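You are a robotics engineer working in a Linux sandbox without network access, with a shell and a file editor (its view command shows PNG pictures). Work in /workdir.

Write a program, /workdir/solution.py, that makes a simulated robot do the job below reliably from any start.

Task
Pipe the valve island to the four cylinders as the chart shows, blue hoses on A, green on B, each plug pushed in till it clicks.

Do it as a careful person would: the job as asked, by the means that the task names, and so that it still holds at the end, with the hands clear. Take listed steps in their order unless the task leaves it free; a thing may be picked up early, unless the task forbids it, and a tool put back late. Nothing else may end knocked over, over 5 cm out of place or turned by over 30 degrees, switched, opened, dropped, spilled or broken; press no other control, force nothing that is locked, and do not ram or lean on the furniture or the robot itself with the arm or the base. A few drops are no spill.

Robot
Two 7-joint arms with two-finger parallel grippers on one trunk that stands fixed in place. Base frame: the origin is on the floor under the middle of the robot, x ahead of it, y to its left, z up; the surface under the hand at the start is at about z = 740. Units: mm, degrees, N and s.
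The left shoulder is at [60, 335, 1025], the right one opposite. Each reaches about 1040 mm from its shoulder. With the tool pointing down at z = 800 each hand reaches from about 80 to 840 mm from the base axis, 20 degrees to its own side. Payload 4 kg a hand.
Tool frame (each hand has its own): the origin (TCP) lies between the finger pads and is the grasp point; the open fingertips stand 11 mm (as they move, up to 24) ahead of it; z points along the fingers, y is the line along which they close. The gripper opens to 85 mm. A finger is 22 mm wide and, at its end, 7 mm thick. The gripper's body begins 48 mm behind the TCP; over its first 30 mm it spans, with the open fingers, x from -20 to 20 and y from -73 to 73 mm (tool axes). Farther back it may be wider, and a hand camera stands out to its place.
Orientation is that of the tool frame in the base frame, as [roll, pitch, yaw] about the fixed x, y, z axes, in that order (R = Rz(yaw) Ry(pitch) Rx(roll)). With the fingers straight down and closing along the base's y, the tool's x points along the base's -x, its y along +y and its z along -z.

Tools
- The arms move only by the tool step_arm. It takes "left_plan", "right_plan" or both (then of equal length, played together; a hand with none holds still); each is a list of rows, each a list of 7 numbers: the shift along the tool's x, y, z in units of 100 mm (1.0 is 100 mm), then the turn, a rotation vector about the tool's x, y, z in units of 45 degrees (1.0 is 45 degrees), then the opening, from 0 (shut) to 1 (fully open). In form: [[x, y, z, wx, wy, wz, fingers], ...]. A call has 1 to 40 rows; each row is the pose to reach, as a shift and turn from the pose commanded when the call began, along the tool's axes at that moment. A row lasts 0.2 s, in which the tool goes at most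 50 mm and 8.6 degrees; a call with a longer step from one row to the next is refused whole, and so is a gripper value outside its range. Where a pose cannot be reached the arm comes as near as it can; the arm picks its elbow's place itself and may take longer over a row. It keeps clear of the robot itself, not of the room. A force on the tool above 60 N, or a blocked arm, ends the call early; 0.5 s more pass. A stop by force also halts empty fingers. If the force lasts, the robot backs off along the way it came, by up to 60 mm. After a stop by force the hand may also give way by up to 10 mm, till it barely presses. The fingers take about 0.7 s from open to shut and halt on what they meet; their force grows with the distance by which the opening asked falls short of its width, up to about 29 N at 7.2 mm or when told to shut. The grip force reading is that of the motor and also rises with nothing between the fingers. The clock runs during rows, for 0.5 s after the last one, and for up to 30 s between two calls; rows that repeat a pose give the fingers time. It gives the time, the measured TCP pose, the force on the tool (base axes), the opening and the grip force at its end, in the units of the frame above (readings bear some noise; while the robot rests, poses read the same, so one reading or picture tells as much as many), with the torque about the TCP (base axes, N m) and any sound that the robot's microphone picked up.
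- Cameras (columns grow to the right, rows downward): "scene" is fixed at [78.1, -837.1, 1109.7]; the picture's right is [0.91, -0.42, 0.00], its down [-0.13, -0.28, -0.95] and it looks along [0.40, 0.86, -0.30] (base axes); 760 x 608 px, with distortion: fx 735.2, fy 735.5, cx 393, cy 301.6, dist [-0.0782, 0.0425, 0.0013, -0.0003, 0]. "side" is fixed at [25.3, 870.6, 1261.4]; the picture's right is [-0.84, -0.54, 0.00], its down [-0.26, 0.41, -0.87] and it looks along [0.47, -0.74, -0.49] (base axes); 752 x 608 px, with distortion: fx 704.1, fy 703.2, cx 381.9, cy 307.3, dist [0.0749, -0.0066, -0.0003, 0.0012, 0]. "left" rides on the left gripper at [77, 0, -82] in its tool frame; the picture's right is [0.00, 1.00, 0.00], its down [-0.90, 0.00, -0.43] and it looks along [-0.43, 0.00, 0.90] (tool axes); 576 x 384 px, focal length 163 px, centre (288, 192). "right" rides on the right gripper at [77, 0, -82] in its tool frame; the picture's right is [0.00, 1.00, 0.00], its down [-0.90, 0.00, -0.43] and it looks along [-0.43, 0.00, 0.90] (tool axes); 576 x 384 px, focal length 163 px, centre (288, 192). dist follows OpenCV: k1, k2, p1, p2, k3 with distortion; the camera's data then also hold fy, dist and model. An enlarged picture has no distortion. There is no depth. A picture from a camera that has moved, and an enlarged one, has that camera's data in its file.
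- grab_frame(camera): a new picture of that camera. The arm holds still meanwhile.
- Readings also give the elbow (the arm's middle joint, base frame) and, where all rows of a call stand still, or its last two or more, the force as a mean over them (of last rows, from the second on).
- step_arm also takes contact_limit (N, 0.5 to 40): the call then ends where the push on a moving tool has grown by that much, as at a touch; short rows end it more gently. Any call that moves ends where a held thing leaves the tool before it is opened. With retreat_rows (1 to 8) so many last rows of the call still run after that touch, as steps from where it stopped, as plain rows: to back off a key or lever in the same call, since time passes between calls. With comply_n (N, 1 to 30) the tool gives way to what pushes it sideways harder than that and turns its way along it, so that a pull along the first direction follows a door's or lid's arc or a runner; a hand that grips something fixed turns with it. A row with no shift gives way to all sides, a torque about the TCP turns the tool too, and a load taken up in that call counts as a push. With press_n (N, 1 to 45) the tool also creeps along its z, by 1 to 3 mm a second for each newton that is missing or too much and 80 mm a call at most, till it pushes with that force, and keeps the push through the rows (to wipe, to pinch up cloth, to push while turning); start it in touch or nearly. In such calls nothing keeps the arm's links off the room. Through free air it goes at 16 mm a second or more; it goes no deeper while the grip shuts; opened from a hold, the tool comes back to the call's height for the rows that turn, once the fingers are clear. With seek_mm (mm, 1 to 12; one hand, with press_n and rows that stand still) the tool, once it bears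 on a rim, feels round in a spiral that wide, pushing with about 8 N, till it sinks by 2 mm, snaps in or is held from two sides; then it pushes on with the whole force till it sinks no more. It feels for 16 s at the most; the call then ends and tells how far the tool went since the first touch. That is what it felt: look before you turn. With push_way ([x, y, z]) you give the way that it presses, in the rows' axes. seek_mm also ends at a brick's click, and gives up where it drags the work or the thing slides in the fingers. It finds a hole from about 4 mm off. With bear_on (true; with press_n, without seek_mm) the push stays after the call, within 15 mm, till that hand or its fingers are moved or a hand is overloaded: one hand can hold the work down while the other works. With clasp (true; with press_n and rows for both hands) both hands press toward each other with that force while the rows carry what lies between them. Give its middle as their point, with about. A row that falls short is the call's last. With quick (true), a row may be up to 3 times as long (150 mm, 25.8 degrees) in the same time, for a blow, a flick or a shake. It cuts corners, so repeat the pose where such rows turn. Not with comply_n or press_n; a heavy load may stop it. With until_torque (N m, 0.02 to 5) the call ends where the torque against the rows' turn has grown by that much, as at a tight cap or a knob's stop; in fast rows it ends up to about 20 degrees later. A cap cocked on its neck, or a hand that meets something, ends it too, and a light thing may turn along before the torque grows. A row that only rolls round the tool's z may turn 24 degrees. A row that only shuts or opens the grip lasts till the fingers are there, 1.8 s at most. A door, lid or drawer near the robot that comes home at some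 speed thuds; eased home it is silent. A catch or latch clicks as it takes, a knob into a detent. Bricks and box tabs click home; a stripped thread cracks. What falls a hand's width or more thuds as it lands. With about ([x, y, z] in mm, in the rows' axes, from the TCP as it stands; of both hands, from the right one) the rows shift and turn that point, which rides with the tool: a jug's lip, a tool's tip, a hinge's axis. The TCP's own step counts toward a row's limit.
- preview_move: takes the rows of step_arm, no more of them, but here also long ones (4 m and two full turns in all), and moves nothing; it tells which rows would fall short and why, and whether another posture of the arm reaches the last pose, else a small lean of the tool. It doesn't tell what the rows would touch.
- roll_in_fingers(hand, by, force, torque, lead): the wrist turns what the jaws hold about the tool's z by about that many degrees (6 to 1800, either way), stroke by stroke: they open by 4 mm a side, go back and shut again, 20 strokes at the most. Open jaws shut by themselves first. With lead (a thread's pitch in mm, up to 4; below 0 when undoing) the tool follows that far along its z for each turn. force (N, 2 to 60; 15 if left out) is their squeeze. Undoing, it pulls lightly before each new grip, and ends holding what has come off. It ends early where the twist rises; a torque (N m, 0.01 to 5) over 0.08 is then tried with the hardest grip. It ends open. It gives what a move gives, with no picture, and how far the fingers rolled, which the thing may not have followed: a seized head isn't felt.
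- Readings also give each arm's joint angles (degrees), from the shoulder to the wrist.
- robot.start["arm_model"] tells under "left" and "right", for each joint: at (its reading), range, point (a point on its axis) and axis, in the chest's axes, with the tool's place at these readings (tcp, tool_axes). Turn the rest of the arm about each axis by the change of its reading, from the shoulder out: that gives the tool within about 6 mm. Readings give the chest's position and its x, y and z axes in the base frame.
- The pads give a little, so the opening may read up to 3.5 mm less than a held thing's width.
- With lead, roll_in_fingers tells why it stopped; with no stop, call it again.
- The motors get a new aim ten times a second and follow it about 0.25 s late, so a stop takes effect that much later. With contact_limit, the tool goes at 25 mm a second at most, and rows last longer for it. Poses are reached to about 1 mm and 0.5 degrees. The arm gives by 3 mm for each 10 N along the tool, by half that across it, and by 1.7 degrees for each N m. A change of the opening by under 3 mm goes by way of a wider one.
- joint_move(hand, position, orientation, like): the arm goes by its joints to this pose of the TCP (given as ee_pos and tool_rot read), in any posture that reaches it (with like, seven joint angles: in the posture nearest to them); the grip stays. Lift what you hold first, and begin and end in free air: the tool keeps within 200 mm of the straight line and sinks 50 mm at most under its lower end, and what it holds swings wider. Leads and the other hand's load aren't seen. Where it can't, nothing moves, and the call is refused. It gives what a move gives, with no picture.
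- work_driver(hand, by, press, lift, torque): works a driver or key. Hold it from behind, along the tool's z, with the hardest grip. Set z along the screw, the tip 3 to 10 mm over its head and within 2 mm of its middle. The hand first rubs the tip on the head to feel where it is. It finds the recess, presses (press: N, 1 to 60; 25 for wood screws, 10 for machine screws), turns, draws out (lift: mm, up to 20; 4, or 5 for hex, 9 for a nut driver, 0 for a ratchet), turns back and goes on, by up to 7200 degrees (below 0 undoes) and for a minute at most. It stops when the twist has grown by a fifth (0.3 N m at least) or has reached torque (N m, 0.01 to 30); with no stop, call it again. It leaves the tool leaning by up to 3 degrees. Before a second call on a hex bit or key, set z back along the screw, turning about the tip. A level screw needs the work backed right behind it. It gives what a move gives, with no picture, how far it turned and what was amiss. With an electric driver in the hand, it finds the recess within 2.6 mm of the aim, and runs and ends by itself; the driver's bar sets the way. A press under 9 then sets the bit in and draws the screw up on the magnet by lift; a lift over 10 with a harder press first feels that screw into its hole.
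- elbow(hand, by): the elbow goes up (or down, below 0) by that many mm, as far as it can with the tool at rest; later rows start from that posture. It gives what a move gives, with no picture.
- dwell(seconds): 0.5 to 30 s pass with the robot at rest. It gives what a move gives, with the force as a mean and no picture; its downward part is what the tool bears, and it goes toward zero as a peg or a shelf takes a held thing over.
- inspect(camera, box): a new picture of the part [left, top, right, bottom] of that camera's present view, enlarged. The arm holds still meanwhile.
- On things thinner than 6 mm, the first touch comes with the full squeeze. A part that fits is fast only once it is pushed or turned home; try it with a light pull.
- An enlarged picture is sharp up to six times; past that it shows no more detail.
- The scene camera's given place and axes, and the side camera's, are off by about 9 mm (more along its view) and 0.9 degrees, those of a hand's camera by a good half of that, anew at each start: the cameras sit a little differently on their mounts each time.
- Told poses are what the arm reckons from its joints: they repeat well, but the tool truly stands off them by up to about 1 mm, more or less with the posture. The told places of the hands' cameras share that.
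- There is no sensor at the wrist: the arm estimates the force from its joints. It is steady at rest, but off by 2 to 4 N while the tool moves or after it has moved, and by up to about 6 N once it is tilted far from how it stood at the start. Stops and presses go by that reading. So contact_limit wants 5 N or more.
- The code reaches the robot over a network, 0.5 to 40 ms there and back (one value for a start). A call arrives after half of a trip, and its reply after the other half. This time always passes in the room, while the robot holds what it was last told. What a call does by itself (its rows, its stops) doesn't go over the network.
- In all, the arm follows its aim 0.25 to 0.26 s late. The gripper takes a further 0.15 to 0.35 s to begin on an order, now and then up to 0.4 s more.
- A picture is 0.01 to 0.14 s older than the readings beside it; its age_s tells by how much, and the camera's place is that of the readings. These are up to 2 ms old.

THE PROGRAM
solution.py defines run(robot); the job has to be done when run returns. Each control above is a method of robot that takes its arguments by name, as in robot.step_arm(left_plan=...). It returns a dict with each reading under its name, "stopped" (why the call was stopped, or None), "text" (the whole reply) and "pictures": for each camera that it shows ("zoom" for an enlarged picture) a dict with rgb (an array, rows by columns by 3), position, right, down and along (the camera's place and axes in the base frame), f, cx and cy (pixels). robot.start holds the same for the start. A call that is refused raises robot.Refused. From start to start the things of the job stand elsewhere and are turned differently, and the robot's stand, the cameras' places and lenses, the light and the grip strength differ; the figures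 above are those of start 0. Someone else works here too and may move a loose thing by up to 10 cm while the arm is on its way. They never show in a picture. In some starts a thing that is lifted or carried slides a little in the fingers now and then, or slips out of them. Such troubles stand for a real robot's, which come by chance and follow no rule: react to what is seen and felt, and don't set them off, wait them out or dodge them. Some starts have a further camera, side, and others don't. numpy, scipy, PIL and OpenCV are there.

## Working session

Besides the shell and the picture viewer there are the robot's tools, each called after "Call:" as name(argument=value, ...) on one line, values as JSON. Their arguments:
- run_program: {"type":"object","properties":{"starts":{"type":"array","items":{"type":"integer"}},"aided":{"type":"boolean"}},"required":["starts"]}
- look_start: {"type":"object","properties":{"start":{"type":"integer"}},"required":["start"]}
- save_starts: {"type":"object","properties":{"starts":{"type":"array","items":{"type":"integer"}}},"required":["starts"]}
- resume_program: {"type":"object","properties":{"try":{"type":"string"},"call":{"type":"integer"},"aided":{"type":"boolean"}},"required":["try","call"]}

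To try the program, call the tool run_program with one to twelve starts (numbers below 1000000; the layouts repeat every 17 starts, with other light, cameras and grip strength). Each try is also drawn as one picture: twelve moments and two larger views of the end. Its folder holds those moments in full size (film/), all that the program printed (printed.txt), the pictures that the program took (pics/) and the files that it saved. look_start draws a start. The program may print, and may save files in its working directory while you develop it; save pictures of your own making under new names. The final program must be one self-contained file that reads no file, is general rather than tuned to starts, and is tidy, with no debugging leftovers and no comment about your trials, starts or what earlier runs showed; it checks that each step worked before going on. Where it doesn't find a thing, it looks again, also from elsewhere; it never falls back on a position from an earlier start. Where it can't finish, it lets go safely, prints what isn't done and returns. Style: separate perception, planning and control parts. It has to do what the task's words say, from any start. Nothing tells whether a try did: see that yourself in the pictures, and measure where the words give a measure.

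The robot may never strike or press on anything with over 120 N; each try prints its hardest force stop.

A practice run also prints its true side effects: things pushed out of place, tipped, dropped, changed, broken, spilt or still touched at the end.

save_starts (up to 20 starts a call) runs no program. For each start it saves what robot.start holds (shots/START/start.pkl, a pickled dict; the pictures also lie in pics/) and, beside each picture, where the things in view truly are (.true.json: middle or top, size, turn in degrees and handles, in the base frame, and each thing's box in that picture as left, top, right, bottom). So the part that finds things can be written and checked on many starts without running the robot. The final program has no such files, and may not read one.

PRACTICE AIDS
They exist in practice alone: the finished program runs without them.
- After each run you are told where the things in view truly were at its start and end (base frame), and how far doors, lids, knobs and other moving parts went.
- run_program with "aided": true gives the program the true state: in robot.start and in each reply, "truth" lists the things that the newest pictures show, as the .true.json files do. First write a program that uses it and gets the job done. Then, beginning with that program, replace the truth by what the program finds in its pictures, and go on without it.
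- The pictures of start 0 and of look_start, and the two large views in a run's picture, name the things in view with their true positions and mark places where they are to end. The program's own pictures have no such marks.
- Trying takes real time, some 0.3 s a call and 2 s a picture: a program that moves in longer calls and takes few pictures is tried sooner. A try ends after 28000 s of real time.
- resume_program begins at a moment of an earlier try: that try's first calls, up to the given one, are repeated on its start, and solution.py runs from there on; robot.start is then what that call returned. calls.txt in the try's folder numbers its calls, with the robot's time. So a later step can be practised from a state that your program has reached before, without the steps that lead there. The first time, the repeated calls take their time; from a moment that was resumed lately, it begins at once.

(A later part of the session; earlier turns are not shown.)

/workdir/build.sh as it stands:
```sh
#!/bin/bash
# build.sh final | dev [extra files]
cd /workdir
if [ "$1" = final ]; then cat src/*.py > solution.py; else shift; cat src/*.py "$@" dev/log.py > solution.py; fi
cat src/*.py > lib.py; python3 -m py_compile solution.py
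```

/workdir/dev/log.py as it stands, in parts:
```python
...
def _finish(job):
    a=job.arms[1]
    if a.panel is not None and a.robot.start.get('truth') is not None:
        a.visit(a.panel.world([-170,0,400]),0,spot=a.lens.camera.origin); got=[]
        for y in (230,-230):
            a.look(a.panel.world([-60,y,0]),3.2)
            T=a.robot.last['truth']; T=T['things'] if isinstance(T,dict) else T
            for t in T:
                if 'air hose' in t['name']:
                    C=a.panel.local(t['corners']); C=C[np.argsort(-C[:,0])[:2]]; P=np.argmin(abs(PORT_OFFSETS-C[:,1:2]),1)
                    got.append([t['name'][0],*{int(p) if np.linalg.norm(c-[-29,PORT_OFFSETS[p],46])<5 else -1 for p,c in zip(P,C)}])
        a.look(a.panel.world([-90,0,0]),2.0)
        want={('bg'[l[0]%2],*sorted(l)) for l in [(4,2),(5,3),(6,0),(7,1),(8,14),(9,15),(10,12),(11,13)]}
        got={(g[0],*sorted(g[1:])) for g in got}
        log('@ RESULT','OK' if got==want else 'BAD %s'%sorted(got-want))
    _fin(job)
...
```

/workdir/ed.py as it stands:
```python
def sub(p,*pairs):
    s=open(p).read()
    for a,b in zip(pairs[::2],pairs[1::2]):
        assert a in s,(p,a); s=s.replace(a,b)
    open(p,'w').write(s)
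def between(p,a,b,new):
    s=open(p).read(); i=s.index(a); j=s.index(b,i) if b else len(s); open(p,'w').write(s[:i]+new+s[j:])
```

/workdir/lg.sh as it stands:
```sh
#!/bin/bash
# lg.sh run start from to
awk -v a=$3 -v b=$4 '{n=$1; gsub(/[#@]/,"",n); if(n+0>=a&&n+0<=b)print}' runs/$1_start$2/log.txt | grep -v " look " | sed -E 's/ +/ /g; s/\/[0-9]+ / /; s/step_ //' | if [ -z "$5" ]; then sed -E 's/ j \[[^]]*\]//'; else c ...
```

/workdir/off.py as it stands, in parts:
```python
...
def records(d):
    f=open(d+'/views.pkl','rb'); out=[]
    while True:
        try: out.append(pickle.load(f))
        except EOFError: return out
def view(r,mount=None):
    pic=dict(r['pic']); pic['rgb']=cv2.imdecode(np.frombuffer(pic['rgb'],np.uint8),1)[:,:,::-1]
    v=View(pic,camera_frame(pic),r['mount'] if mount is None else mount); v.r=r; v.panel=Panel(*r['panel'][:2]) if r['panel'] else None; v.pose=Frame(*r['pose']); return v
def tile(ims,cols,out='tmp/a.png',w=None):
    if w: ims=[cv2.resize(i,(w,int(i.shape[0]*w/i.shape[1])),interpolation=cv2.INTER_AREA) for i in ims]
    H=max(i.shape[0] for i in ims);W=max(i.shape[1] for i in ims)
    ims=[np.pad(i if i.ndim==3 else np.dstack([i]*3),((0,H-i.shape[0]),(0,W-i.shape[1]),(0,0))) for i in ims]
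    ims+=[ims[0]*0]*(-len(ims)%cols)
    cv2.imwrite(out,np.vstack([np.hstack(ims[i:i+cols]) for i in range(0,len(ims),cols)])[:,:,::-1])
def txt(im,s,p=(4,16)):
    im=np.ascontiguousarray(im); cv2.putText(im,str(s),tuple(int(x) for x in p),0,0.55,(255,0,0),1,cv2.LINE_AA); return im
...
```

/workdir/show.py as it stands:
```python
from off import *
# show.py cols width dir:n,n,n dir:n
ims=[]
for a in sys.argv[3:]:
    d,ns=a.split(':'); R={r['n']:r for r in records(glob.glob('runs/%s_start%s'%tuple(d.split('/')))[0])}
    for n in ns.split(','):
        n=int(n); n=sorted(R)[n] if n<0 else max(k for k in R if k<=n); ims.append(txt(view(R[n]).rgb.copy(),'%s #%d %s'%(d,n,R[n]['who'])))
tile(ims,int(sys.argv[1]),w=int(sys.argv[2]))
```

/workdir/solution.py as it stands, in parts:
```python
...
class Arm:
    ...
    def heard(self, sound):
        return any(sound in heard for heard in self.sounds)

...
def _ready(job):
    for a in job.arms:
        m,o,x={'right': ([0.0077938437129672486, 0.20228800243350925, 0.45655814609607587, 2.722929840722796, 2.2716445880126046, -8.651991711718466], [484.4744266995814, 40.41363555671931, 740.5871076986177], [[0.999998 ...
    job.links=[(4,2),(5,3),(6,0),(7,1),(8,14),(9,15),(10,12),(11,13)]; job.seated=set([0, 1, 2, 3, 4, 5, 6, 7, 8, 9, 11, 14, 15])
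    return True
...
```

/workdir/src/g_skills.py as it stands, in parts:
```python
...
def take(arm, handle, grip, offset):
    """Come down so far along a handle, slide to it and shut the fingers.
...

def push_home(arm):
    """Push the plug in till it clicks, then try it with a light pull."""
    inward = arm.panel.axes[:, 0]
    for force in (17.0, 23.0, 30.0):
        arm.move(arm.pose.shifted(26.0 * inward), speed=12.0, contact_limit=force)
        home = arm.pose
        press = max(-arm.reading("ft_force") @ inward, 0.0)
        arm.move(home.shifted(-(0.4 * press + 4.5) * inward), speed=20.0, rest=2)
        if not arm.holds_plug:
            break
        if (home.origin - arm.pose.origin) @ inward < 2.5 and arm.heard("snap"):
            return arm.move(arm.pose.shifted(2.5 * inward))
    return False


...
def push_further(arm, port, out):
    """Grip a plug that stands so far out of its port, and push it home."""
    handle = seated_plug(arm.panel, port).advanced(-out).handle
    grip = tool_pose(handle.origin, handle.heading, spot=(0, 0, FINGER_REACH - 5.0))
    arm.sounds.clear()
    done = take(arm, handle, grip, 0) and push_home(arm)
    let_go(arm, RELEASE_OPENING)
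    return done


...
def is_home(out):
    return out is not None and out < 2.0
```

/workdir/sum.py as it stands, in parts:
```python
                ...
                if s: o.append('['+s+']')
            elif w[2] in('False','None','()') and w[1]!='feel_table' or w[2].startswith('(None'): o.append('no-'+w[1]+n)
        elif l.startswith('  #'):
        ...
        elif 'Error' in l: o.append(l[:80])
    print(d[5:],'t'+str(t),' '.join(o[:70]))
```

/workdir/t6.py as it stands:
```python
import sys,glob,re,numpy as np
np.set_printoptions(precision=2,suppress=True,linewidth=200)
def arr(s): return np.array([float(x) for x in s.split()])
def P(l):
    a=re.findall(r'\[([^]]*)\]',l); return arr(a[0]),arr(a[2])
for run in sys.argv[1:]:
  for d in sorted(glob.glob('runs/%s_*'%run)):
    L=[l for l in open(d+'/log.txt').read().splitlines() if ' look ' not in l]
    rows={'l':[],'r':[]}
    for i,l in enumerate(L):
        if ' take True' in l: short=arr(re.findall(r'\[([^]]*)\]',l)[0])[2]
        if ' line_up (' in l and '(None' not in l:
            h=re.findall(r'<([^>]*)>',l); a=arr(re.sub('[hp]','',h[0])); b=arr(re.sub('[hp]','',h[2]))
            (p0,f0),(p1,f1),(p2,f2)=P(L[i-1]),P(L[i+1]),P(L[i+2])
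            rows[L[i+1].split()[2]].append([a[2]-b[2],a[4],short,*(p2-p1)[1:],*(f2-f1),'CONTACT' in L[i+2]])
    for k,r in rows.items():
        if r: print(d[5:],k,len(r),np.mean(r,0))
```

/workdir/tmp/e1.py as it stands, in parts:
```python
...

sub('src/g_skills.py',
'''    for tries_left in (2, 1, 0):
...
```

Call:
resume_program(try="011_start11", call=612, aided=true)

```text
start 11: the program ran to its end; ended at 1047 s after 89 calls; force stops 0; side effects: air blue1 hose v on the floor; air blue1 hose c on the floor; picture: runs/012_start11/film.png
truly, at the start (base frame, mm): blue air hose middle [434.0, 324.0, 745.0]; blue hose plug middle [401.0, 509.0, 747.0], turned -1.0 degrees; blue hose plug middle [468.0, 139.0, 747.0], turned 15.0 degrees; green air hose middle [317.0, 277.0, 743.0]; green hose plug middle [265.0, 457.0, 747.0], turned 12.0 degrees; green hose plug middle [345.0, 93.0, 747.0], turned 12.0 degrees; blue air hose middle [390.0, 303.0, 743.0]; blue hose plug middle [363.0, 488.0, 747.0], turned 4.0 degrees; blue hose plug middle [392.0, 116.0, 747.0], turned 4.0 degrees; green air hose middle [452.0, 261.0, 743.0]; green hose plug middle [488.0, 444.0, 747.0], turned -24.0 degrees; green hose plug middle [430.0, 74.0, 747.0], turned 2.0 degrees; blue air hose middle [291.0, -177.0, 745.0]; blue hose plug middle [218.0, -11.0, 747.0], turned 28.0 degrees; blue hose plug middle [292.0, -358.0, 747.0], turned -6.0 degrees; green air hose middle [274.0, -83.0, 743.0]
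truly, at the end (base frame, mm): blue air hose middle [222.0, 255.0, 4.0]; blue hose plug middle [296.0, 364.0, 7.0], turned -11.0 degrees; blue hose plug middle [117.0, 332.0, 7.0], turned -153.0 degrees; green air hose middle [378.0, 168.0, 766.0]; green hose plug middle [476.0, 213.0, 786.0], turned -91.0 degrees; green hose plug middle [476.0, 115.0, 786.0], turned 90.0 degrees; blue air hose middle [395.0, 208.0, 778.0]; blue hose plug middle [476.0, 330.0, 786.0], turned 92.0 degrees; blue hose plug middle [476.0, 85.0, 786.0], turned -92.0 degrees; green air hose middle [400.0, 179.0, 771.0]; green hose plug middle [476.0, 299.0, 786.0], turned -88.0 degrees; green hose plug middle [476.0, 56.0, 786.0], turned 88.0 degrees; blue air hose middle [399.0, -97.0, 773.0]; blue hose plug middle [476.0, 25.0, 786.0], turned -90.0 degrees; blue hose plug middle [476.0, -220.0, 786.0], turned 90.0 degrees; green air hose middle [377.0, -113.0, 772.0]
Not done: the blue hose of valve 4 is not in the valve or the cylinder.
```

```bash
cd /workdir && python3 sum.py 012; grep -h "check_ports\|plan_shift" runs/012_start11/log.txt | cut -c1-160; grep -h "check_ports" runs/011_*/log.txt | cut -c1-130; ./build.sh dev
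```

```text
012_start11 t1047 no-free_ends@15 no-free_ends@18 no-free_ends@21 no-free_ends@24 shiftT@36 13 BAD [('b', -1)]
  #7 look check_ports
  #10 look check_ports
@10 check_ports 0:0.73 1:0.56 2:0.64 3:0.55 4:1.14 5:0.91 6:0.94 7:0.94 
@24 plan_shift Shift(g<-260.7 -114.3 3.0 h-11.9 p-0.0> r3 -> <-146.7 -261.6 4.5 h55.6 p0.0>) 
  #67 look check_ports
  #70 look check_ports
@70 check_ports 8:0.11 9:0.20 11:0.17 13:0.26 14:0.32 15:-0.03 
  #75 look check_ports
  #78 look check_ports
@78 check_ports 0:0.98 1:0.68 2:0.63 3:0.52 4:0.93 5:0.75 6:0.70 7:0.80 
  #280 look check_ports
  #283 look check_ports
@283 check_ports 0:0.02 1:-0.01 2:0.06 3:-0.02 4:0.43 5:0.33 6:0.44 7:0.29 
  #537 look check_ports
  #540 look check_ports
@540 check_ports 8:0.71 9:0.69 10:0.58 11:0.38 12:0.46 13:0.44 14:0.68 15:0.23 
  #475 look check_ports
  #478 look check_ports
@478 check_ports 0:1.10 1:0.90 2:0.82 3:0.85 4:1.09 5:0.94 6:0.94 7:1.02 
  #332 look check_ports
  #335 look check_ports
@335 check_ports 0:0.99 1:1.19 2:1.16 3:1.63 4:0.63 5:0.51 6:0.83 7:0.60 
  #589 look check_ports
  #592 look check_ports
  #595 look check_ports
  #598 look check_ports
@598 check_ports 8:0.25 9:0.07 10:0.38 11:0.10 12:None 13:0.12 14:0.20 15:-0.05 
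  #298 look check_ports
  #301 look check_ports
@301 check_ports 0:0.27 1:0.47 2:-0.08 3:0.23 4:0.10 5:0.36 6:0.22 7:-0.03 
  #526 look check_ports
  #529 look check_ports
@529 check_ports 8:0.57 9:0.26 10:0.40 11:0.17 12:0.25 13:0.22 14:0.48 15:0.10 
  #556 look check_ports
  #559 look check_ports
@559 check_ports 0:1.01 1:1.15 3:1.47 5:1.25 6:1.17 7:0.54 
  #1025 look check_ports
  #1028 look check_ports
@1028 check_ports 8:0.31 9:0.50 10:0.44 11:0.81 12:0.15 13:0.31 14:1.15 15:0.43 
  #318 look check_ports
  #321 look check_ports
@321 check_ports 0:0.18 1:0.28 2:0.64 3:0.28 4:0.41 5:0.34 6:0.50 7:0.41 
  #591 look check_ports
  #594 look check_ports
@594 check_ports 8:0.91 9:0.76 10:0.66 11:1.44 12:0.83 13:0.98 14:0.75 15:0.48 
  #286 look check_ports
  #289 look check_ports
@289 check_ports 0:0.57 1:1.10 2:0.19 3:0.42 4:0.47 5:0.57 6:0.55 7:0.55 
  #559 look check_ports
  #562 look check_ports
@562 check_ports 8:0.33 9:0.51 10:0.21 11:0.30 12:0.73 13:0.58 14:0.54 15:0.51 
  #296 look check_ports
  #299 look check_ports
@299 check_ports 0:0.40 1:0.61 2:0.63 3:0.69 4:0.61 5:0.37 6:0.57 7:0.46 
  #543 look check_ports
  #546 look check_ports
@546 check_ports 8:0.86 9:0.47 10:0.70 11:0.58 12:0.23 13:0.12 14:0.15 15:-0.09 
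```

```bash
cd /workdir && python3 - <<'E'
from ed import *
s=open('src/g_skills.py').read()
if 'listen' not in s:
  sub('src/g_skills.py','def push_home(arm):','def push_home(arm, listen=True):',
'< 2.5 and arm.heard("snap"):','< 2.5 and (arm.heard("snap") or not listen):',
'''    arm.sounds.clear()
    done = take(arm, handle, grip, 0) and push_home(arm)''','''    done = take(arm, handle, grip, 0) and push_home(arm, listen=False)''',
'out is not None and out < 2.0','out is not None and out < 2.5')
E
./build.sh dev; grep -c "_ready(job)" solution.py
```

```text
0
```

Call:
run_program(starts=[19,28,29,21,22,25,30,31,32], aided=true)

```text
start 19: the program ran to its end; ended at 844 s after 591 calls; force stops 0; side effects: none; picture: runs/013_start19/film.png
truly, at the start (base frame, mm): blue air hose middle [450.0, 245.0, 743.0]; blue hose plug middle [420.0, 429.0, 747.0], turned 6.0 degrees; blue hose plug middle [456.0, 58.0, 747.0], turned 6.0 degrees; green air hose middle [408.0, 125.0, 743.0]; green hose plug middle [396.0, 311.0, 747.0], turned 0.0 degrees; green hose plug middle [395.0, -62.0, 747.0], turned 0.0 degrees; blue air hose middle [616.0, 267.0, 743.0]; blue hose plug middle [596.0, 453.0, 747.0], turned 0.0 degrees; blue hose plug middle [626.0, 79.0, 747.0], turned 7.0 degrees; green air hose middle [603.0, 229.0, 745.0]; green hose plug middle [669.0, 405.0, 747.0], turned -34.0 degrees; green hose plug middle [571.0, 45.0, 747.0], turned 6.0 degrees; blue air hose middle [426.0, -137.0, 745.0]; blue hose plug middle [385.0, 46.0, 747.0], turned 11.0 degrees; blue hose plug middle [448.0, -323.0, 747.0], turned 12.0 degrees; green air hose middle [495.0, -259.0, 743.0]
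truly, at the end (base frame, mm): blue air hose middle [526.0, 145.0, 775.0]; blue hose plug middle [626.0, 194.0, 786.0], turned -92.0 degrees; blue hose plug middle [625.0, 95.0, 786.0], turned 90.0 degrees; green air hose middle [526.0, 118.0, 776.0]; green hose plug middle [626.0, 163.0, 786.0], turned -91.0 degrees; green hose plug middle [626.0, 65.0, 786.0], turned 90.0 degrees; blue air hose middle [546.0, 158.0, 776.0]; blue hose plug middle [626.0, 280.0, 786.0], turned 91.0 degrees; blue hose plug middle [626.0, 35.0, 786.0], turned -120.0 degrees; green air hose middle [603.0, 113.0, 803.0]; green hose plug middle [626.0, 250.0, 786.0], turned -91.0 degrees; green hose plug middle [626.0, 6.0, 786.0], turned 90.0 degrees; blue air hose middle [527.0, -134.0, 776.0]; blue hose plug middle [626.0, -85.0, 786.0], turned 91.0 degrees; blue hose plug middle [625.0, -183.0, 786.0], turned -90.0 degrees; green air hose middle [527.0, -164.0, 771.0]

start 28: the program ran to its end; ended at 1305 s after 800 calls; force stops 0; side effects: air blue3 hose v on the floor; air blue3 hose c on the floor; picture: runs/013_start28/film.png
truly, at the start (base frame, mm): blue air hose middle [434.0, 325.0, 745.0]; blue hose plug middle [400.0, 509.0, 747.0], turned -1.0 degrees; blue hose plug middle [468.0, 139.0, 747.0], turned 15.0 degrees; green air hose middle [317.0, 277.0, 743.0]; green hose plug middle [265.0, 457.0, 747.0], turned 12.0 degrees; green hose plug middle [345.0, 93.0, 747.0], turned 13.0 degrees; blue air hose middle [389.0, 303.0, 743.0]; blue hose plug middle [363.0, 488.0, 747.0], turned 4.0 degrees; blue hose plug middle [392.0, 116.0, 747.0], turned 5.0 degrees; green air hose middle [452.0, 261.0, 743.0]; green hose plug middle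 [488.0, 444.0, 747.0], turned -24.0 degrees; green hose plug middle [430.0, 74.0, 747.0], turned 2.0 degrees; blue air hose middle [291.0, -177.0, 745.0]; blue hose plug middle [218.0, -11.0, 747.0], turned 28.0 degrees; blue hose plug middle [292.0, -358.0, 747.0], turned -6.0 degrees; green air hose middle [274.0, -83.0, 743.0]
truly, at the end (base frame, mm): blue air hose middle [374.0, 219.0, 765.0]; blue hose plug middle [370.0, 390.0, 747.0], turned -34.0 degrees; blue hose plug middle [475.0, 85.0, 786.0], turned 89.0 degrees; green air hose middle [315.0, 277.0, 743.0]; green hose plug middle [264.0, 458.0, 747.0], turned 10.0 degrees; green hose plug middle [345.0, 93.0, 747.0], turned 12.0 degrees; blue air hose middle [378.0, -82.0, 771.0]; blue hose plug middle [476.0, -35.0, 786.0], turned -90.0 degrees; blue hose plug middle [476.0, -133.0, 786.0], turned 91.0 degrees; green air hose middle [407.0, 168.0, 773.0]; green hose plug middle [475.0, 300.0, 786.0], turned -90.0 degrees; green hose plug middle [475.0, 55.0, 786.0], turned 89.0 degrees; blue air hose middle [271.0, -339.0, 5.0]; blue hose plug middle [251.0, -494.0, 7.0], turned -25.0 degrees; blue hose plug middle [147.0, -248.0, 7.0], turned 75.0 degrees; green air hose middle [378.0, -113.0, 770.0]
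DEV CRASH   if not self.note(self.robot.step_arm(**plan, **options)):
                     ~~~~~~~~~~~~~~~~~~~^^^^^^^^^^^^^^^^^^^
  File "solution.py", line 1617, in g
    if r.get('t',0)>_TMAX: raise TimeoutError('dev limit')
                           ^^^^^^^^^^^^^^^^^^^^^^^^^^^^^^^
TimeoutError: dev limit

start 29: the program ran to its end; ended at 1081 s after 1180 calls; force stops 0; side effects: none; picture: runs/013_start29/film.png
truly, at the start (base frame, mm): blue air hose middle [423.0, 202.0, 743.0]; blue hose plug middle [400.0, 387.0, 747.0], turned 3.0 degrees; blue hose plug middle [422.0, 15.0, 747.0], turned 3.0 degrees; green air hose middle [616.0, 164.0, 743.0]; green hose plug middle [596.0, 350.0, 747.0], turned -1.0 degrees; green hose plug middle [617.0, -23.0, 747.0], turned 1.0 degrees; blue air hose middle [520.0, 255.0, 743.0]; blue hose plug middle [521.0, 442.0, 747.0], turned -4.0 degrees; blue hose plug middle [495.0, 70.0, 747.0], turned -4.0 degrees; green air hose middle [624.0, 243.0, 745.0]; green hose plug middle [619.0, 429.0, 747.0], turned -1.0 degrees; green hose plug middle [594.0, 60.0, 747.0], turned -8.0 degrees; blue air hose middle [457.0, -232.0, 743.0]; blue hose plug middle [433.0, -46.0, 747.0], turned 4.0 degrees; blue hose plug middle [457.0, -419.0, 747.0], turned 4.0 degrees; green air hose middle [528.0, -249.0, 743.0]
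truly, at the end (base frame, mm): blue air hose middle [527.0, 188.0, 768.0]; blue hose plug middle [626.0, 243.0, 786.0], turned -90.0 degrees; blue hose plug middle [626.0, 145.0, 786.0], turned 90.0 degrees; green air hose middle [528.0, 165.0, 770.0]; green hose plug middle [626.0, 213.0, 786.0], turned -90.0 degrees; green hose plug middle [626.0, 115.0, 786.0], turned 90.0 degrees; blue air hose middle [549.0, 207.0, 773.0]; blue hose plug middle [626.0, 330.0, 786.0], turned -89.0 degrees; blue hose plug middle [626.0, 85.0, 786.0], turned 89.0 degrees; green air hose middle [551.0, 179.0, 770.0]; green hose plug middle [626.0, 300.0, 786.0], turned -90.0 degrees; green hose plug middle [626.0, 56.0, 786.0], turned 88.0 degrees; blue air hose middle [527.0, -85.0, 772.0]; blue hose plug middle [626.0, -35.0, 786.0], turned -90.0 degrees; blue hose plug middle [626.0, -133.0, 786.0], turned 91.0 degrees; green air hose middle [527.0, -114.0, 769.0]

start 21: the program ran to its end; ended at 923 s after 631 calls; force stops 0; side effects: none; picture: runs/013_start21/film.png
truly, at the start (base frame, mm): blue air hose middle [394.0, 332.0, 743.0]; blue hose plug middle [399.0, 519.0, 747.0], turned -6.0 degrees; blue hose plug middle [365.0, 148.0, 747.0], turned -5.0 degrees; green air hose middle [348.0, 246.0, 743.0]; green hose plug middle [349.0, 430.0, 747.0], turned 1.0 degrees; green hose plug middle [297.0, 69.0, 747.0], turned -16.0 degrees; blue air hose middle [443.0, 249.0, 743.0]; blue hose plug middle [439.0, 436.0, 747.0], turned -3.0 degrees; blue hose plug middle [422.0, 63.0, 747.0], turned -3.0 degrees; green air hose middle [524.0, 276.0, 743.0]; green hose plug middle [523.0, 463.0, 747.0], turned -4.0 degrees; green hose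 plug middle [500.0, 90.0, 747.0], turned -4.0 degrees; blue air hose middle [384.0, -120.0, 743.0]; blue hose plug middle [376.0, 67.0, 747.0], turned -1.0 degrees; blue hose plug middle [368.0, -306.0, 747.0], turned -1.0 degrees; green air hose middle [501.0, -247.0, 745.0]
truly, at the end (base frame, mm): blue air hose middle [427.0, 195.0, 771.0]; blue hose plug middle [526.0, 243.0, 786.0], turned -91.0 degrees; blue hose plug middle [526.0, 145.0, 786.0], turned 90.0 degrees; green air hose middle [427.0, 166.0, 773.0]; green hose plug middle [526.0, 213.0, 786.0], turned -90.0 degrees; green hose plug middle [526.0, 115.0, 786.0], turned 90.0 degrees; blue air hose middle [449.0, 208.0, 774.0]; blue hose plug middle [526.0, 330.0, 786.0], turned -90.0 degrees; blue hose plug middle [526.0, 85.0, 786.0], turned 90.0 degrees; green air hose middle [450.0, 179.0, 771.0]; green hose plug middle [526.0, 300.0, 786.0], turned -90.0 degrees; green hose plug middle [526.0, 56.0, 786.0], turned 88.0 degrees; blue air hose middle [427.0, -85.0, 775.0]; blue hose plug middle [526.0, -35.0, 786.0], turned -90.0 degrees; blue hose plug middle [526.0, -133.0, 786.0], turned 90.0 degrees; green air hose middle [451.0, -120.0, 774.0]

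start 22: the program ran to its end; ended at 1006 s after 676 calls; force stops 0; side effects: none; picture: runs/013_start22/film.png
truly, at the start (base frame, mm): blue air hose middle [480.0, 157.0, 743.0]; blue hose plug middle [465.0, 344.0, 747.0], turned 1.0 degrees; blue hose plug middle [470.0, -29.0, 747.0], turned 1.0 degrees; green air hose middle [548.0, 219.0, 743.0]; green hose plug middle [557.0, 402.0, 747.0], turned 0.0 degrees; green hose plug middle [485.0, 46.0, 747.0], turned -21.0 degrees; blue air hose middle [588.0, 153.0, 745.0]; blue hose plug middle [547.0, 331.0, 747.0], turned 20.0 degrees; blue hose plug middle [567.0, -30.0, 747.0], turned -9.0 degrees; green air hose middle [660.0, 219.0, 743.0]; green hose plug middle [660.0, 406.0, 747.0], turned -4.0 degrees; green hose plug middle [636.0, 33.0, 747.0], turned -4.0 degrees; blue air hose middle [502.0, -224.0, 743.0]; blue hose plug middle [518.0, -38.0, 747.0], turned -9.0 degrees; blue hose plug middle [462.0, -407.0, 747.0], turned -9.0 degrees; green air hose middle [546.0, -290.0, 743.0]
truly, at the end (base frame, mm): blue air hose middle [577.0, 95.0, 772.0]; blue hose plug middle [676.0, 143.0, 786.0], turned -90.0 degrees; blue hose plug middle [676.0, 45.0, 786.0], turned 90.0 degrees; green air hose middle [577.0, 66.0, 771.0]; green hose plug middle [676.0, 113.0, 786.0], turned -90.0 degrees; green hose plug middle [676.0, 15.0, 786.0], turned 91.0 degrees; blue air hose middle [600.0, 107.0, 774.0]; blue hose plug middle [676.0, 230.0, 786.0], turned -90.0 degrees; blue hose plug middle [676.0, -15.0, 786.0], turned 91.0 degrees; green air hose middle [600.0, 79.0, 771.0]; green hose plug middle [676.0, 200.0, 786.0], turned -90.0 degrees; green hose plug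 middle [676.0, -44.0, 786.0], turned 88.0 degrees; blue air hose middle [577.0, -185.0, 771.0]; blue hose plug middle [676.0, -135.0, 786.0], turned -90.0 degrees; blue hose plug middle [676.0, -233.0, 786.0], turned 91.0 degrees; green air hose middle [577.0, -214.0, 769.0]

start 25: the program ran to its end; ended at 806 s after 566 calls; force stops 0; side effects: none; picture: runs/013_start25/film.png
truly, at the start (base frame, mm): blue air hose middle [330.0, 256.0, 743.0]; blue hose plug middle [292.0, 439.0, 747.0], turned 8.0 degrees; blue hose plug middle [343.0, 69.0, 747.0], turned 8.0 degrees; green air hose middle [446.0, 339.0, 743.0]; green hose plug middle [452.0, 526.0, 747.0], turned -6.0 degrees; green hose plug middle [415.0, 155.0, 747.0], turned -6.0 degrees; blue air hose middle [524.0, 306.0, 743.0]; blue hose plug middle [518.0, 493.0, 747.0], turned -2.0 degrees; blue hose plug middle [506.0, 120.0, 747.0], turned -2.0 degrees; green air hose middle [478.0, 265.0, 743.0]; green hose plug middle [462.0, 452.0, 747.0], turned 2.0 degrees; green hose plug middle [468.0, 78.0, 747.0], turned 1.0 degrees; blue air hose middle [350.0, -219.0, 743.0]; blue hose plug middle [354.0, -32.0, 747.0], turned -5.0 degrees; blue hose plug middle [322.0, -403.0, 747.0], turned -5.0 degrees; green air hose middle [409.0, -153.0, 743.0]
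truly, at the end (base frame, mm): blue air hose middle [427.0, 195.0, 771.0]; blue hose plug middle [526.0, 243.0, 786.0], turned -90.0 degrees; blue hose plug middle [526.0, 145.0, 786.0], turned 90.0 degrees; green air hose middle [428.0, 163.0, 772.0]; green hose plug middle [526.0, 213.0, 786.0], turned 90.0 degrees; green hose plug middle [526.0, 115.0, 786.0], turned -90.0 degrees; blue air hose middle [450.0, 207.0, 772.0]; blue hose plug middle [525.0, 330.0, 786.0], turned -90.0 degrees; blue hose plug middle [526.0, 85.0, 786.0], turned 90.0 degrees; green air hose middle [449.0, 179.0, 773.0]; green hose plug middle [525.0, 300.0, 786.0], turned -90.0 degrees; green hose plug middle [526.0, 56.0, 786.0], turned 88.0 degrees; blue air hose middle [427.0, -85.0, 772.0]; blue hose plug middle [526.0, -35.0, 786.0], turned -90.0 degrees; blue hose plug middle [526.0, -133.0, 786.0], turned 91.0 degrees; green air hose middle [428.0, -115.0, 768.0]

start 30: the program ran to its end; ended at 735 s after 524 calls; force stops 0; side effects: none; picture: runs/013_start30/film.png
truly, at the start (base frame, mm): blue air hose middle [420.0, 168.0, 743.0]; blue hose plug middle [402.0, 353.0, 747.0], turned 2.0 degrees; blue hose plug middle [414.0, -19.0, 747.0], turned 2.0 degrees; green air hose middle [501.0, 161.0, 743.0]; green hose plug middle [477.0, 346.0, 747.0], turned 4.0 degrees; green hose plug middle [502.0, -26.0, 747.0], turned 4.0 degrees; blue air hose middle [548.0, 166.0, 743.0]; blue hose plug middle [536.0, 353.0, 747.0], turned 0.0 degrees; blue hose plug middle [536.0, -20.0, 747.0], turned 0.0 degrees; green air hose middle [602.0, 165.0, 743.0]; green hose plug middle [584.0, 351.0, 747.0], turned 2.0 degrees; green hose plug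 middle [596.0, -22.0, 747.0], turned 2.0 degrees; blue air hose middle [433.0, -298.0, 743.0]; blue hose plug middle [437.0, -111.0, 747.0], turned -5.0 degrees; blue hose plug middle [406.0, -483.0, 747.0], turned -5.0 degrees; green air hose middle [566.0, -366.0, 745.0]
truly, at the end (base frame, mm): blue air hose middle [527.0, 95.0, 771.0]; blue hose plug middle [626.0, 143.0, 786.0], turned -90.0 degrees; blue hose plug middle [626.0, 45.0, 786.0], turned 90.0 degrees; green air hose middle [527.0, 66.0, 769.0]; green hose plug middle [626.0, 113.0, 786.0], turned -90.0 degrees; green hose plug middle [626.0, 15.0, 786.0], turned 92.0 degrees; blue air hose middle [550.0, 107.0, 773.0]; blue hose plug middle [626.0, 230.0, 786.0], turned -90.0 degrees; blue hose plug middle [626.0, -15.0, 786.0], turned 90.0 degrees; green air hose middle [551.0, 78.0, 770.0]; green hose plug middle [626.0, 200.0, 786.0], turned -90.0 degrees; green hose plug middle [626.0, -45.0, 786.0], turned 89.0 degrees; blue air hose middle [527.0, -184.0, 773.0]; blue hose plug middle [626.0, -135.0, 786.0], turned -90.0 degrees; blue hose plug middle [626.0, -233.0, 786.0], turned 90.0 degrees; green air hose middle [530.0, -222.0, 766.0]

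start 31: the program ran to its end; ended at 871 s after 607 calls; force stops 0; side effects: none; picture: runs/013_start31/film.png
truly, at the start (base frame, mm): blue air hose middle [461.0, 94.0, 743.0]; blue hose plug middle [452.0, 281.0, 747.0], turned -1.0 degrees; blue hose plug middle [446.0, -92.0, 747.0], turned 0.0 degrees; green air hose middle [538.0, 147.0, 743.0]; green hose plug middle [548.0, 334.0, 747.0], turned -7.0 degrees; green hose plug middle [504.0, -37.0, 747.0], turned -6.0 degrees; blue air hose middle [598.0, 172.0, 743.0]; blue hose plug middle [590.0, 359.0, 747.0], turned -1.0 degrees; blue hose plug middle [582.0, -14.0, 747.0], turned -1.0 degrees; green air hose middle [669.0, 151.0, 743.0]; green hose plug middle [685.0, 337.0, 747.0], turned -9.0 degrees; green hose plug middle [628.0, -32.0, 747.0], turned -9.0 degrees; blue air hose middle [517.0, -292.0, 743.0]; blue hose plug middle [499.0, -106.0, 747.0], turned 2.0 degrees; blue hose plug middle [511.0, -479.0, 747.0], turned 2.0 degrees; green air hose middle [474.0, -169.0, 748.0]
truly, at the end (base frame, mm): blue air hose middle [576.0, 95.0, 772.0]; blue hose plug middle [676.0, 143.0, 786.0], turned -90.0 degrees; blue hose plug middle [675.0, 45.0, 786.0], turned 91.0 degrees; green air hose middle [577.0, 63.0, 770.0]; green hose plug middle [676.0, 113.0, 786.0], turned -89.0 degrees; green hose plug middle [675.0, 15.0, 786.0], turned 92.0 degrees; blue air hose middle [600.0, 107.0, 773.0]; blue hose plug middle [676.0, 230.0, 786.0], turned -90.0 degrees; blue hose plug middle [676.0, -15.0, 786.0], turned 90.0 degrees; green air hose middle [600.0, 78.0, 771.0]; green hose plug middle [676.0, 200.0, 786.0], turned -88.0 degrees; green hose plug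 middle [676.0, -45.0, 786.0], turned 89.0 degrees; blue air hose middle [579.0, -189.0, 780.0]; blue hose plug middle [676.0, -134.0, 786.0], turned -91.0 degrees; blue hose plug middle [676.0, -233.0, 786.0], turned 91.0 degrees; green air hose middle [584.0, -230.0, 791.0]

start 32: the program ran to its end; ended at 771 s after 547 calls; force stops 0; side effects: none; picture: runs/013_start32/film.png
truly, at the start (base frame, mm): blue air hose middle [346.0, 354.0, 743.0]; blue hose plug middle [345.0, 541.0, 747.0], turned -3.0 degrees; blue hose plug middle [323.0, 169.0, 747.0], turned -3.0 degrees; green air hose middle [409.0, 333.0, 743.0]; green hose plug middle [389.0, 519.0, 747.0], turned 2.0 degrees; green hose plug middle [404.0, 147.0, 747.0], turned 2.0 degrees; blue air hose middle [518.0, 393.0, 743.0]; blue hose plug middle [509.0, 579.0, 747.0], turned -1.0 degrees; blue hose plug middle [502.0, 206.0, 747.0], turned -1.0 degrees; green air hose middle [463.0, 355.0, 743.0]; green hose plug middle [441.0, 541.0, 747.0], turned 3.0 degrees; green hose plug middle [460.0, 168.0, 747.0], turned 3.0 degrees; blue air hose middle [356.0, -119.0, 743.0]; blue hose plug middle [352.0, 67.0, 747.0], turned -3.0 degrees; blue hose plug middle [336.0, -305.0, 747.0], turned -2.0 degrees; green air hose middle [403.0, -108.0, 743.0]
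truly, at the end (base frame, mm): blue air hose middle [427.0, 244.0, 770.0]; blue hose plug middle [525.0, 293.0, 786.0], turned -90.0 degrees; blue hose plug middle [526.0, 195.0, 786.0], turned 91.0 degrees; green air hose middle [427.0, 216.0, 769.0]; green hose plug middle [525.0, 263.0, 786.0], turned -90.0 degrees; green hose plug middle [526.0, 165.0, 786.0], turned 91.0 degrees; blue air hose middle [454.0, 245.0, 773.0]; blue hose plug middle [524.0, 380.0, 786.0], turned -90.0 degrees; blue hose plug middle [526.0, 135.0, 786.0], turned 90.0 degrees; green air hose middle [452.0, 226.0, 773.0]; green hose plug middle [525.0, 350.0, 786.0], turned -89.0 degrees; green hose plug middle [526.0, 106.0, 786.0], turned 89.0 degrees; blue air hose middle [428.0, -35.0, 771.0]; blue hose plug middle [526.0, 15.0, 786.0], turned -89.0 degrees; blue hose plug middle [526.0, -83.0, 786.0], turned 90.0 degrees; green air hose middle [428.0, -63.0, 769.0]
```

```bash
cd /workdir; sed -i "s/' '.join(o\[:70\])/' '.join(o[:45]+o[45:][-1:])/; s/ or w\[2\].startswith('(None'): o.append/ or w[2].startswith('(None'): (o and o[-1].startswith('no-'+w[1])) or o.append/" sum.py; python3 sum.py 013; python3 t6.py 013 | awk '{gsub(/[\[\]]/," "); n++; p+=$5; dz+=$8; c+=$12} END{print "pitch",p/n,"dz",dz/n,"contact",c/n}'
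```

```text
013_start19 t844 [i-30] shiftT@84 7 [i12] 1 [i-18r25] 6 [i24] shiftT@196 [i12] 0 4 2 [i12] 5 3 [r-15] 9 [i24] 15 8 [i30] 14 11 13 10 12 BAD []
013_start21 t923 [r15] 7 [i6] 1 6 [i12] 0 4 [i30] 2 5 3 shiftT@302 shiftT@323 shiftT@344 9 [i18p-8] 15 shiftT@422 [i-24r-10] 8 14 [r-20p-8] 11 no-free_ends@507 shiftT@528 13 10 12 BAD []
013_start22 t1006 [r10] 7 [i6] 1 6 0 [i-6] shiftT@194 5 3 4 2 shiftF@323 shiftT@335 [r-15] 9 15 shiftT@411 8 no-free_ends@442 shiftT@463 shiftF@476 shiftT@488 14 no-take@533 shiftF@533 shiftT@545 11 13 10 12 BAD []
013_start25 t806 [r20] 6 [i18] 0 [r20] 7 [r-20] 1 shiftT@193 5 [i30] shiftT@241 3 4 2 [r-10] 9 [i12r10] 15 [i-30] 8 14 11 13 10 12 BAD []
013_start28 t1299 7 [i6r-15] 1 [r25] no-push_home@138 FAIL6@138 shiftT@158 shiftT@176 shiftT@194 [i-6] shiftT@213 shiftT@231 shiftT@249 shiftT@270 shiftT@288 shiftT@306 shiftT@324 [i-30] no-enter@350 STOP#356 no-push_home@362 STOP#368 no-push_home@374 FAIL6@375 STOP#396 FAIL6@396 9 [i24] 15 8 14 11 no-free_ends@551 shiftT@572 13 no-choose_start@601 J#613 no-examine@619 no-choose_start@622 shiftF@646 shiftF@652 [i6r10] shiftT@670 J#673 [i18] TimeoutError: dev limit
013_start29 t1081 [i-6r15] 7 [r-20] 1 no-examine@133 shiftF@133 no-examine@142 shiftF@142 no-examine@151 shiftF@151 no-examine@169 shiftF@169 no-examine@178 shiftF@178 no-examine@187 shiftF@187 no-examine@205 shiftF@205 no-examine@214 shiftF@214 no-examine@223 shiftF@223 no-examine@241 shiftF@241 no-examine@250 shiftF@250 no-examine@259 shiftF@259 6 0 no-examine@329 shiftF@329 no-examine@338 shiftF@338 no-examine@347 shiftF@347 no-examine@365 shiftF@365 no-examine@374 shiftF@374 no-examine@383 shiftF@383 no-examine@401 shiftF@401 no-examine@410 BAD []
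013_start30 t735 [r15] 7 [i12] 1 [i12] 6 [i6] 0 5 3 4 2 9 [r15] 15 [i18] 8 14 [i6p-8] 11 13 10 12 BAD []
013_start31 t872 7 [i6] 1 [i30] 6 [i6] 0 5 SOUND#197 3 4 2 [r-25] 9 15 8 14 10 12 no-choose_start@442 shiftT@478 11 no-free_ends@509 shiftT@530 no-free_ends@533 shiftT@554 13 BAD []
013_start32 t771 [r15] 6 [i12] 0 no-take@137 no-take_plug@137 [i-24r10] 7 1 5 [i6] 3 4 2 [r-10] 9 [i18] 15 8 [i30] 14 11 13 STOP#491 10 12 BAD []
pitch -0.348333 dz 0.116667 contact 0.0344444
```

```bash
cd /workdir && sed -i "s/'OK' if got==want else/'OK%d'%len(got) if got<=want else/" dev/log.py; python3 show.py 4 400 013/28:118,135,146,161,179,197,327,348,400,425,450,477; ./lg.sh 013 28 128 143 | cut -c1-130;  ./lg.sh 013 28 146 231 | grep "plan_shift\|choose_start" | cut -c1-120
```

```text
 #128 l t182 [452. 122.8 768.1] [155 0 95] F [-1.2 0.6 2.1] g 21.30 
 #129 l t183 [452. 122.8 767.8] [155 0 95] F [-1.5 -0.4 0.5] g 14.00 
@129 take True (14.00,[-0.1 -0.4 -0.3],in 0,roll 25 pitch 0)
@130 take_plug b<-3.3 0.0 23.5 h180.0 p0.0> 
 #131 l t186 [422.8 120.5 830.6] [155 0 95] F [-0.1 -1.3 -1.4] g 14.00 
 #132 l t190 [438.9 84.8 809.9] [-180 0 -180] F [-0.5 -0.6 0.9] g 14.00 
 #133 l t191 [443.2 85.8 809.7] [-180 0 -180] F [-1.2 -0.8 -0.1] g 14.00 
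@134 line_up (b<-3.2 0.5 23.6 h-179.9 p-0.5>,<0.0 45.3 46.0 h0.0 p0.0>) (b<-3.3 0.0 23.5 h180.0 p0.0>,6)
 #135 l t193 [453.4 84.9 810. ] [ 180 0 -180] F [-0.5 -0.1 -1.4] g 14.00 
 #136 l t194 [461.4 85.1 809.6] [-180 0 180] F [-6. -0.4 0.5] g 14.00 
@136 enter True 
 #137 l t196 [473.9 85.6 814.7] [-180 -1 -180] F [-2.1 1.5 7.7] g 6.70 snap stopped in row 9 (left hand): CONTACT
 #138 l t198 [469.7 83.9 815.3] [-180 0 -180] F [ 1.1 -1.4 9.1] g 0.00 
@138 push_home False 
@138 seat False 6
 #139 l t200 [470. 83.9 814.9] [-180 0 -180] F [-0.1 -0.7 1.3] g 20.70 
 #140 l t203 [467.5 85.8 895.7] [-180 0 -180] F [-0.9 -1.3 -1.1] g 20.70 
 #142 l t206 [ 402.1 261.3 1078.8] [ 180 0 -180] F [ 0.2 -1.5 -0.1] g 20.70 
@143 look_over #143 
@143 choose_start (b?<-22.0 16.6 4.0 h-41.5 p-0.0>,6) 
@146 choose_start (b?<-18.3 27.7 4.0 h-31.3 p-0.0>,6) 
@146 plan_shift Shift(b<-106.2 253.4 3.0 h88.0 p0.0> r3 -> <-146.3 350.4 4.5 h88.0 p0.0>) 
@161 choose_start (b?<-26.1 17.3 4.0 h-48.7 p-0.0>,6) 
@164 choose_start (b?<-20.4 27.4 4.0 h-38.2 p-0.0>,6) 
@164 plan_shift Shift(b<-110.8 275.3 3.0 h-86.2 p-0.0> r3 -> <-150.9 372.3 4.5 h-86.2 p-0.0>) 
@179 choose_start (b?<-25.3 19.5 4.0 h-47.2 p-0.0>,6) 
@182 choose_start (b?<-22.5 26.0 4.0 h-41.7 p-0.0>,6) 
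@182 plan_shift Shift(b<-109.5 304.2 3.0 h85.0 p0.0> r3 -> <-185.1 387.5 4.5 h92.5 p0.0>) 
@197 choose_start (b?<-26.0 18.9 4.0 h-51.3 p-0.0>,6) 
@200 choose_start (b?<-20.4 26.1 4.0 h-44.0 p-0.0>,6) 
@200 plan_shift Shift(b<-107.4 320.2 3.0 h75.0 p0.0> r3 -> <-179.4 389.5 4.5 h82.5 p0.0>) 
@216 choose_start (b?<-26.0 18.5 4.0 h-53.0 p-0.0>,6) 
@219 choose_start (b?<-22.1 25.0 4.0 h-45.0 p-0.0>,6) 
@219 plan_shift Shift(b<-110.1 250.7 3.0 h-86.0 p-0.0> r3 -> <-150.2 347.8 4.5 h-86.0 p-0.0>) 
```

View /workdir/tmp/a.png

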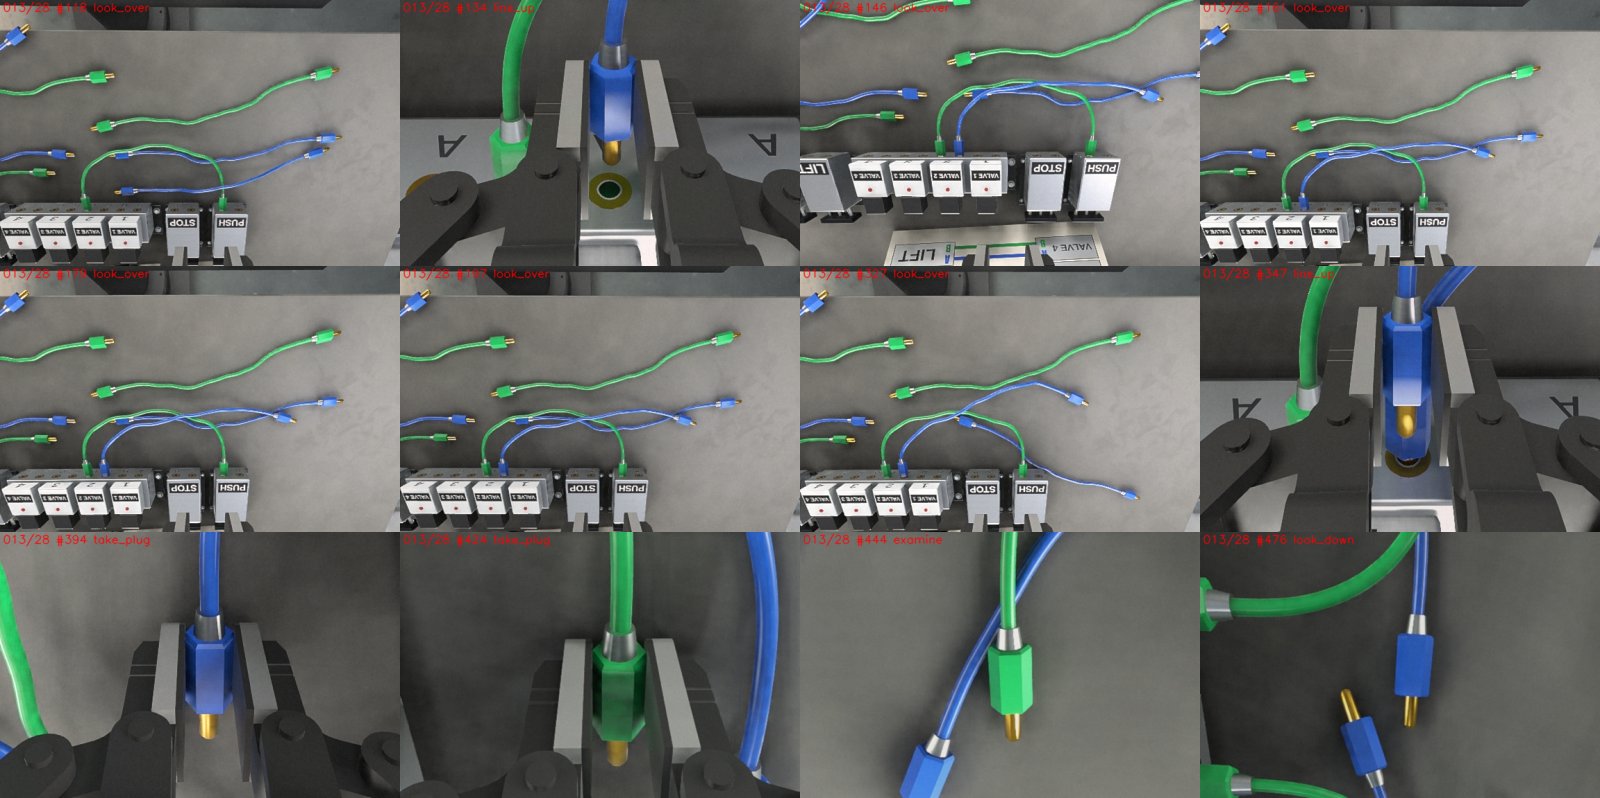

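```bash
cd /workdir && grep -n "thud" runs/013_start28/log.txt runs/013_start31/log.txt | sed -E 's/ +/ /g; s/ j \[[^]]*\]//' | cut -c1-170; python3 - <<'E'
from off import *
ims=[]
for d,lo,hi in (('013_start28',410,530),('013_start29',120,125)):
    for r in records('runs/'+d):
        if r['who']=='look_over' and lo<=r['n']<=hi: ims.append(txt(view(r).rgb.copy(),'%s %d'%(d,r['n'])))
R={r['n']:r for r in records('runs/013_start29')}
ims+=[view(R[n]).rgb for n in (130,133)]
tile(ims,4,w=400)
E
./lg.sh 013 29 120 133 | grep "^@" | cut -c1-120
```

```text
runs/013_start28/log.txt:616: #539 step_ r t919/1081 [440.4 -64.8 805.8] [-180 0 180] F [-0.9 -1.3 1.5] g 15.10 thud, thud 
runs/013_start31/log.txt:210: #197 step_ l t289/331 [ 602.4 161.5 1080.2] [-180 0 -180] F [ 0.6 -0.6 0.6] g 20.70 thud 
@124 examine (g<-18.0 -59.7 6.5 h-88.9 p-0.0>,#121) 
@124 plan_shift Shift(g<-65.6 296.5 6.5 h100.2 p0.0> r8 -> <-154.8 446.7 9.0 h107.8 p0.0>) 
@133 examine (None,None) 
@133 shift_hose False 
@133 plan_shift Shift(g<-65.6 296.5 6.5 h100.2 p0.0> r8 -> <-154.8 446.7 9.0 h107.8 p0.0>) Traceback (most recent call last):
  File "<stdin>", line 7, in <module>
KeyError: 130
```

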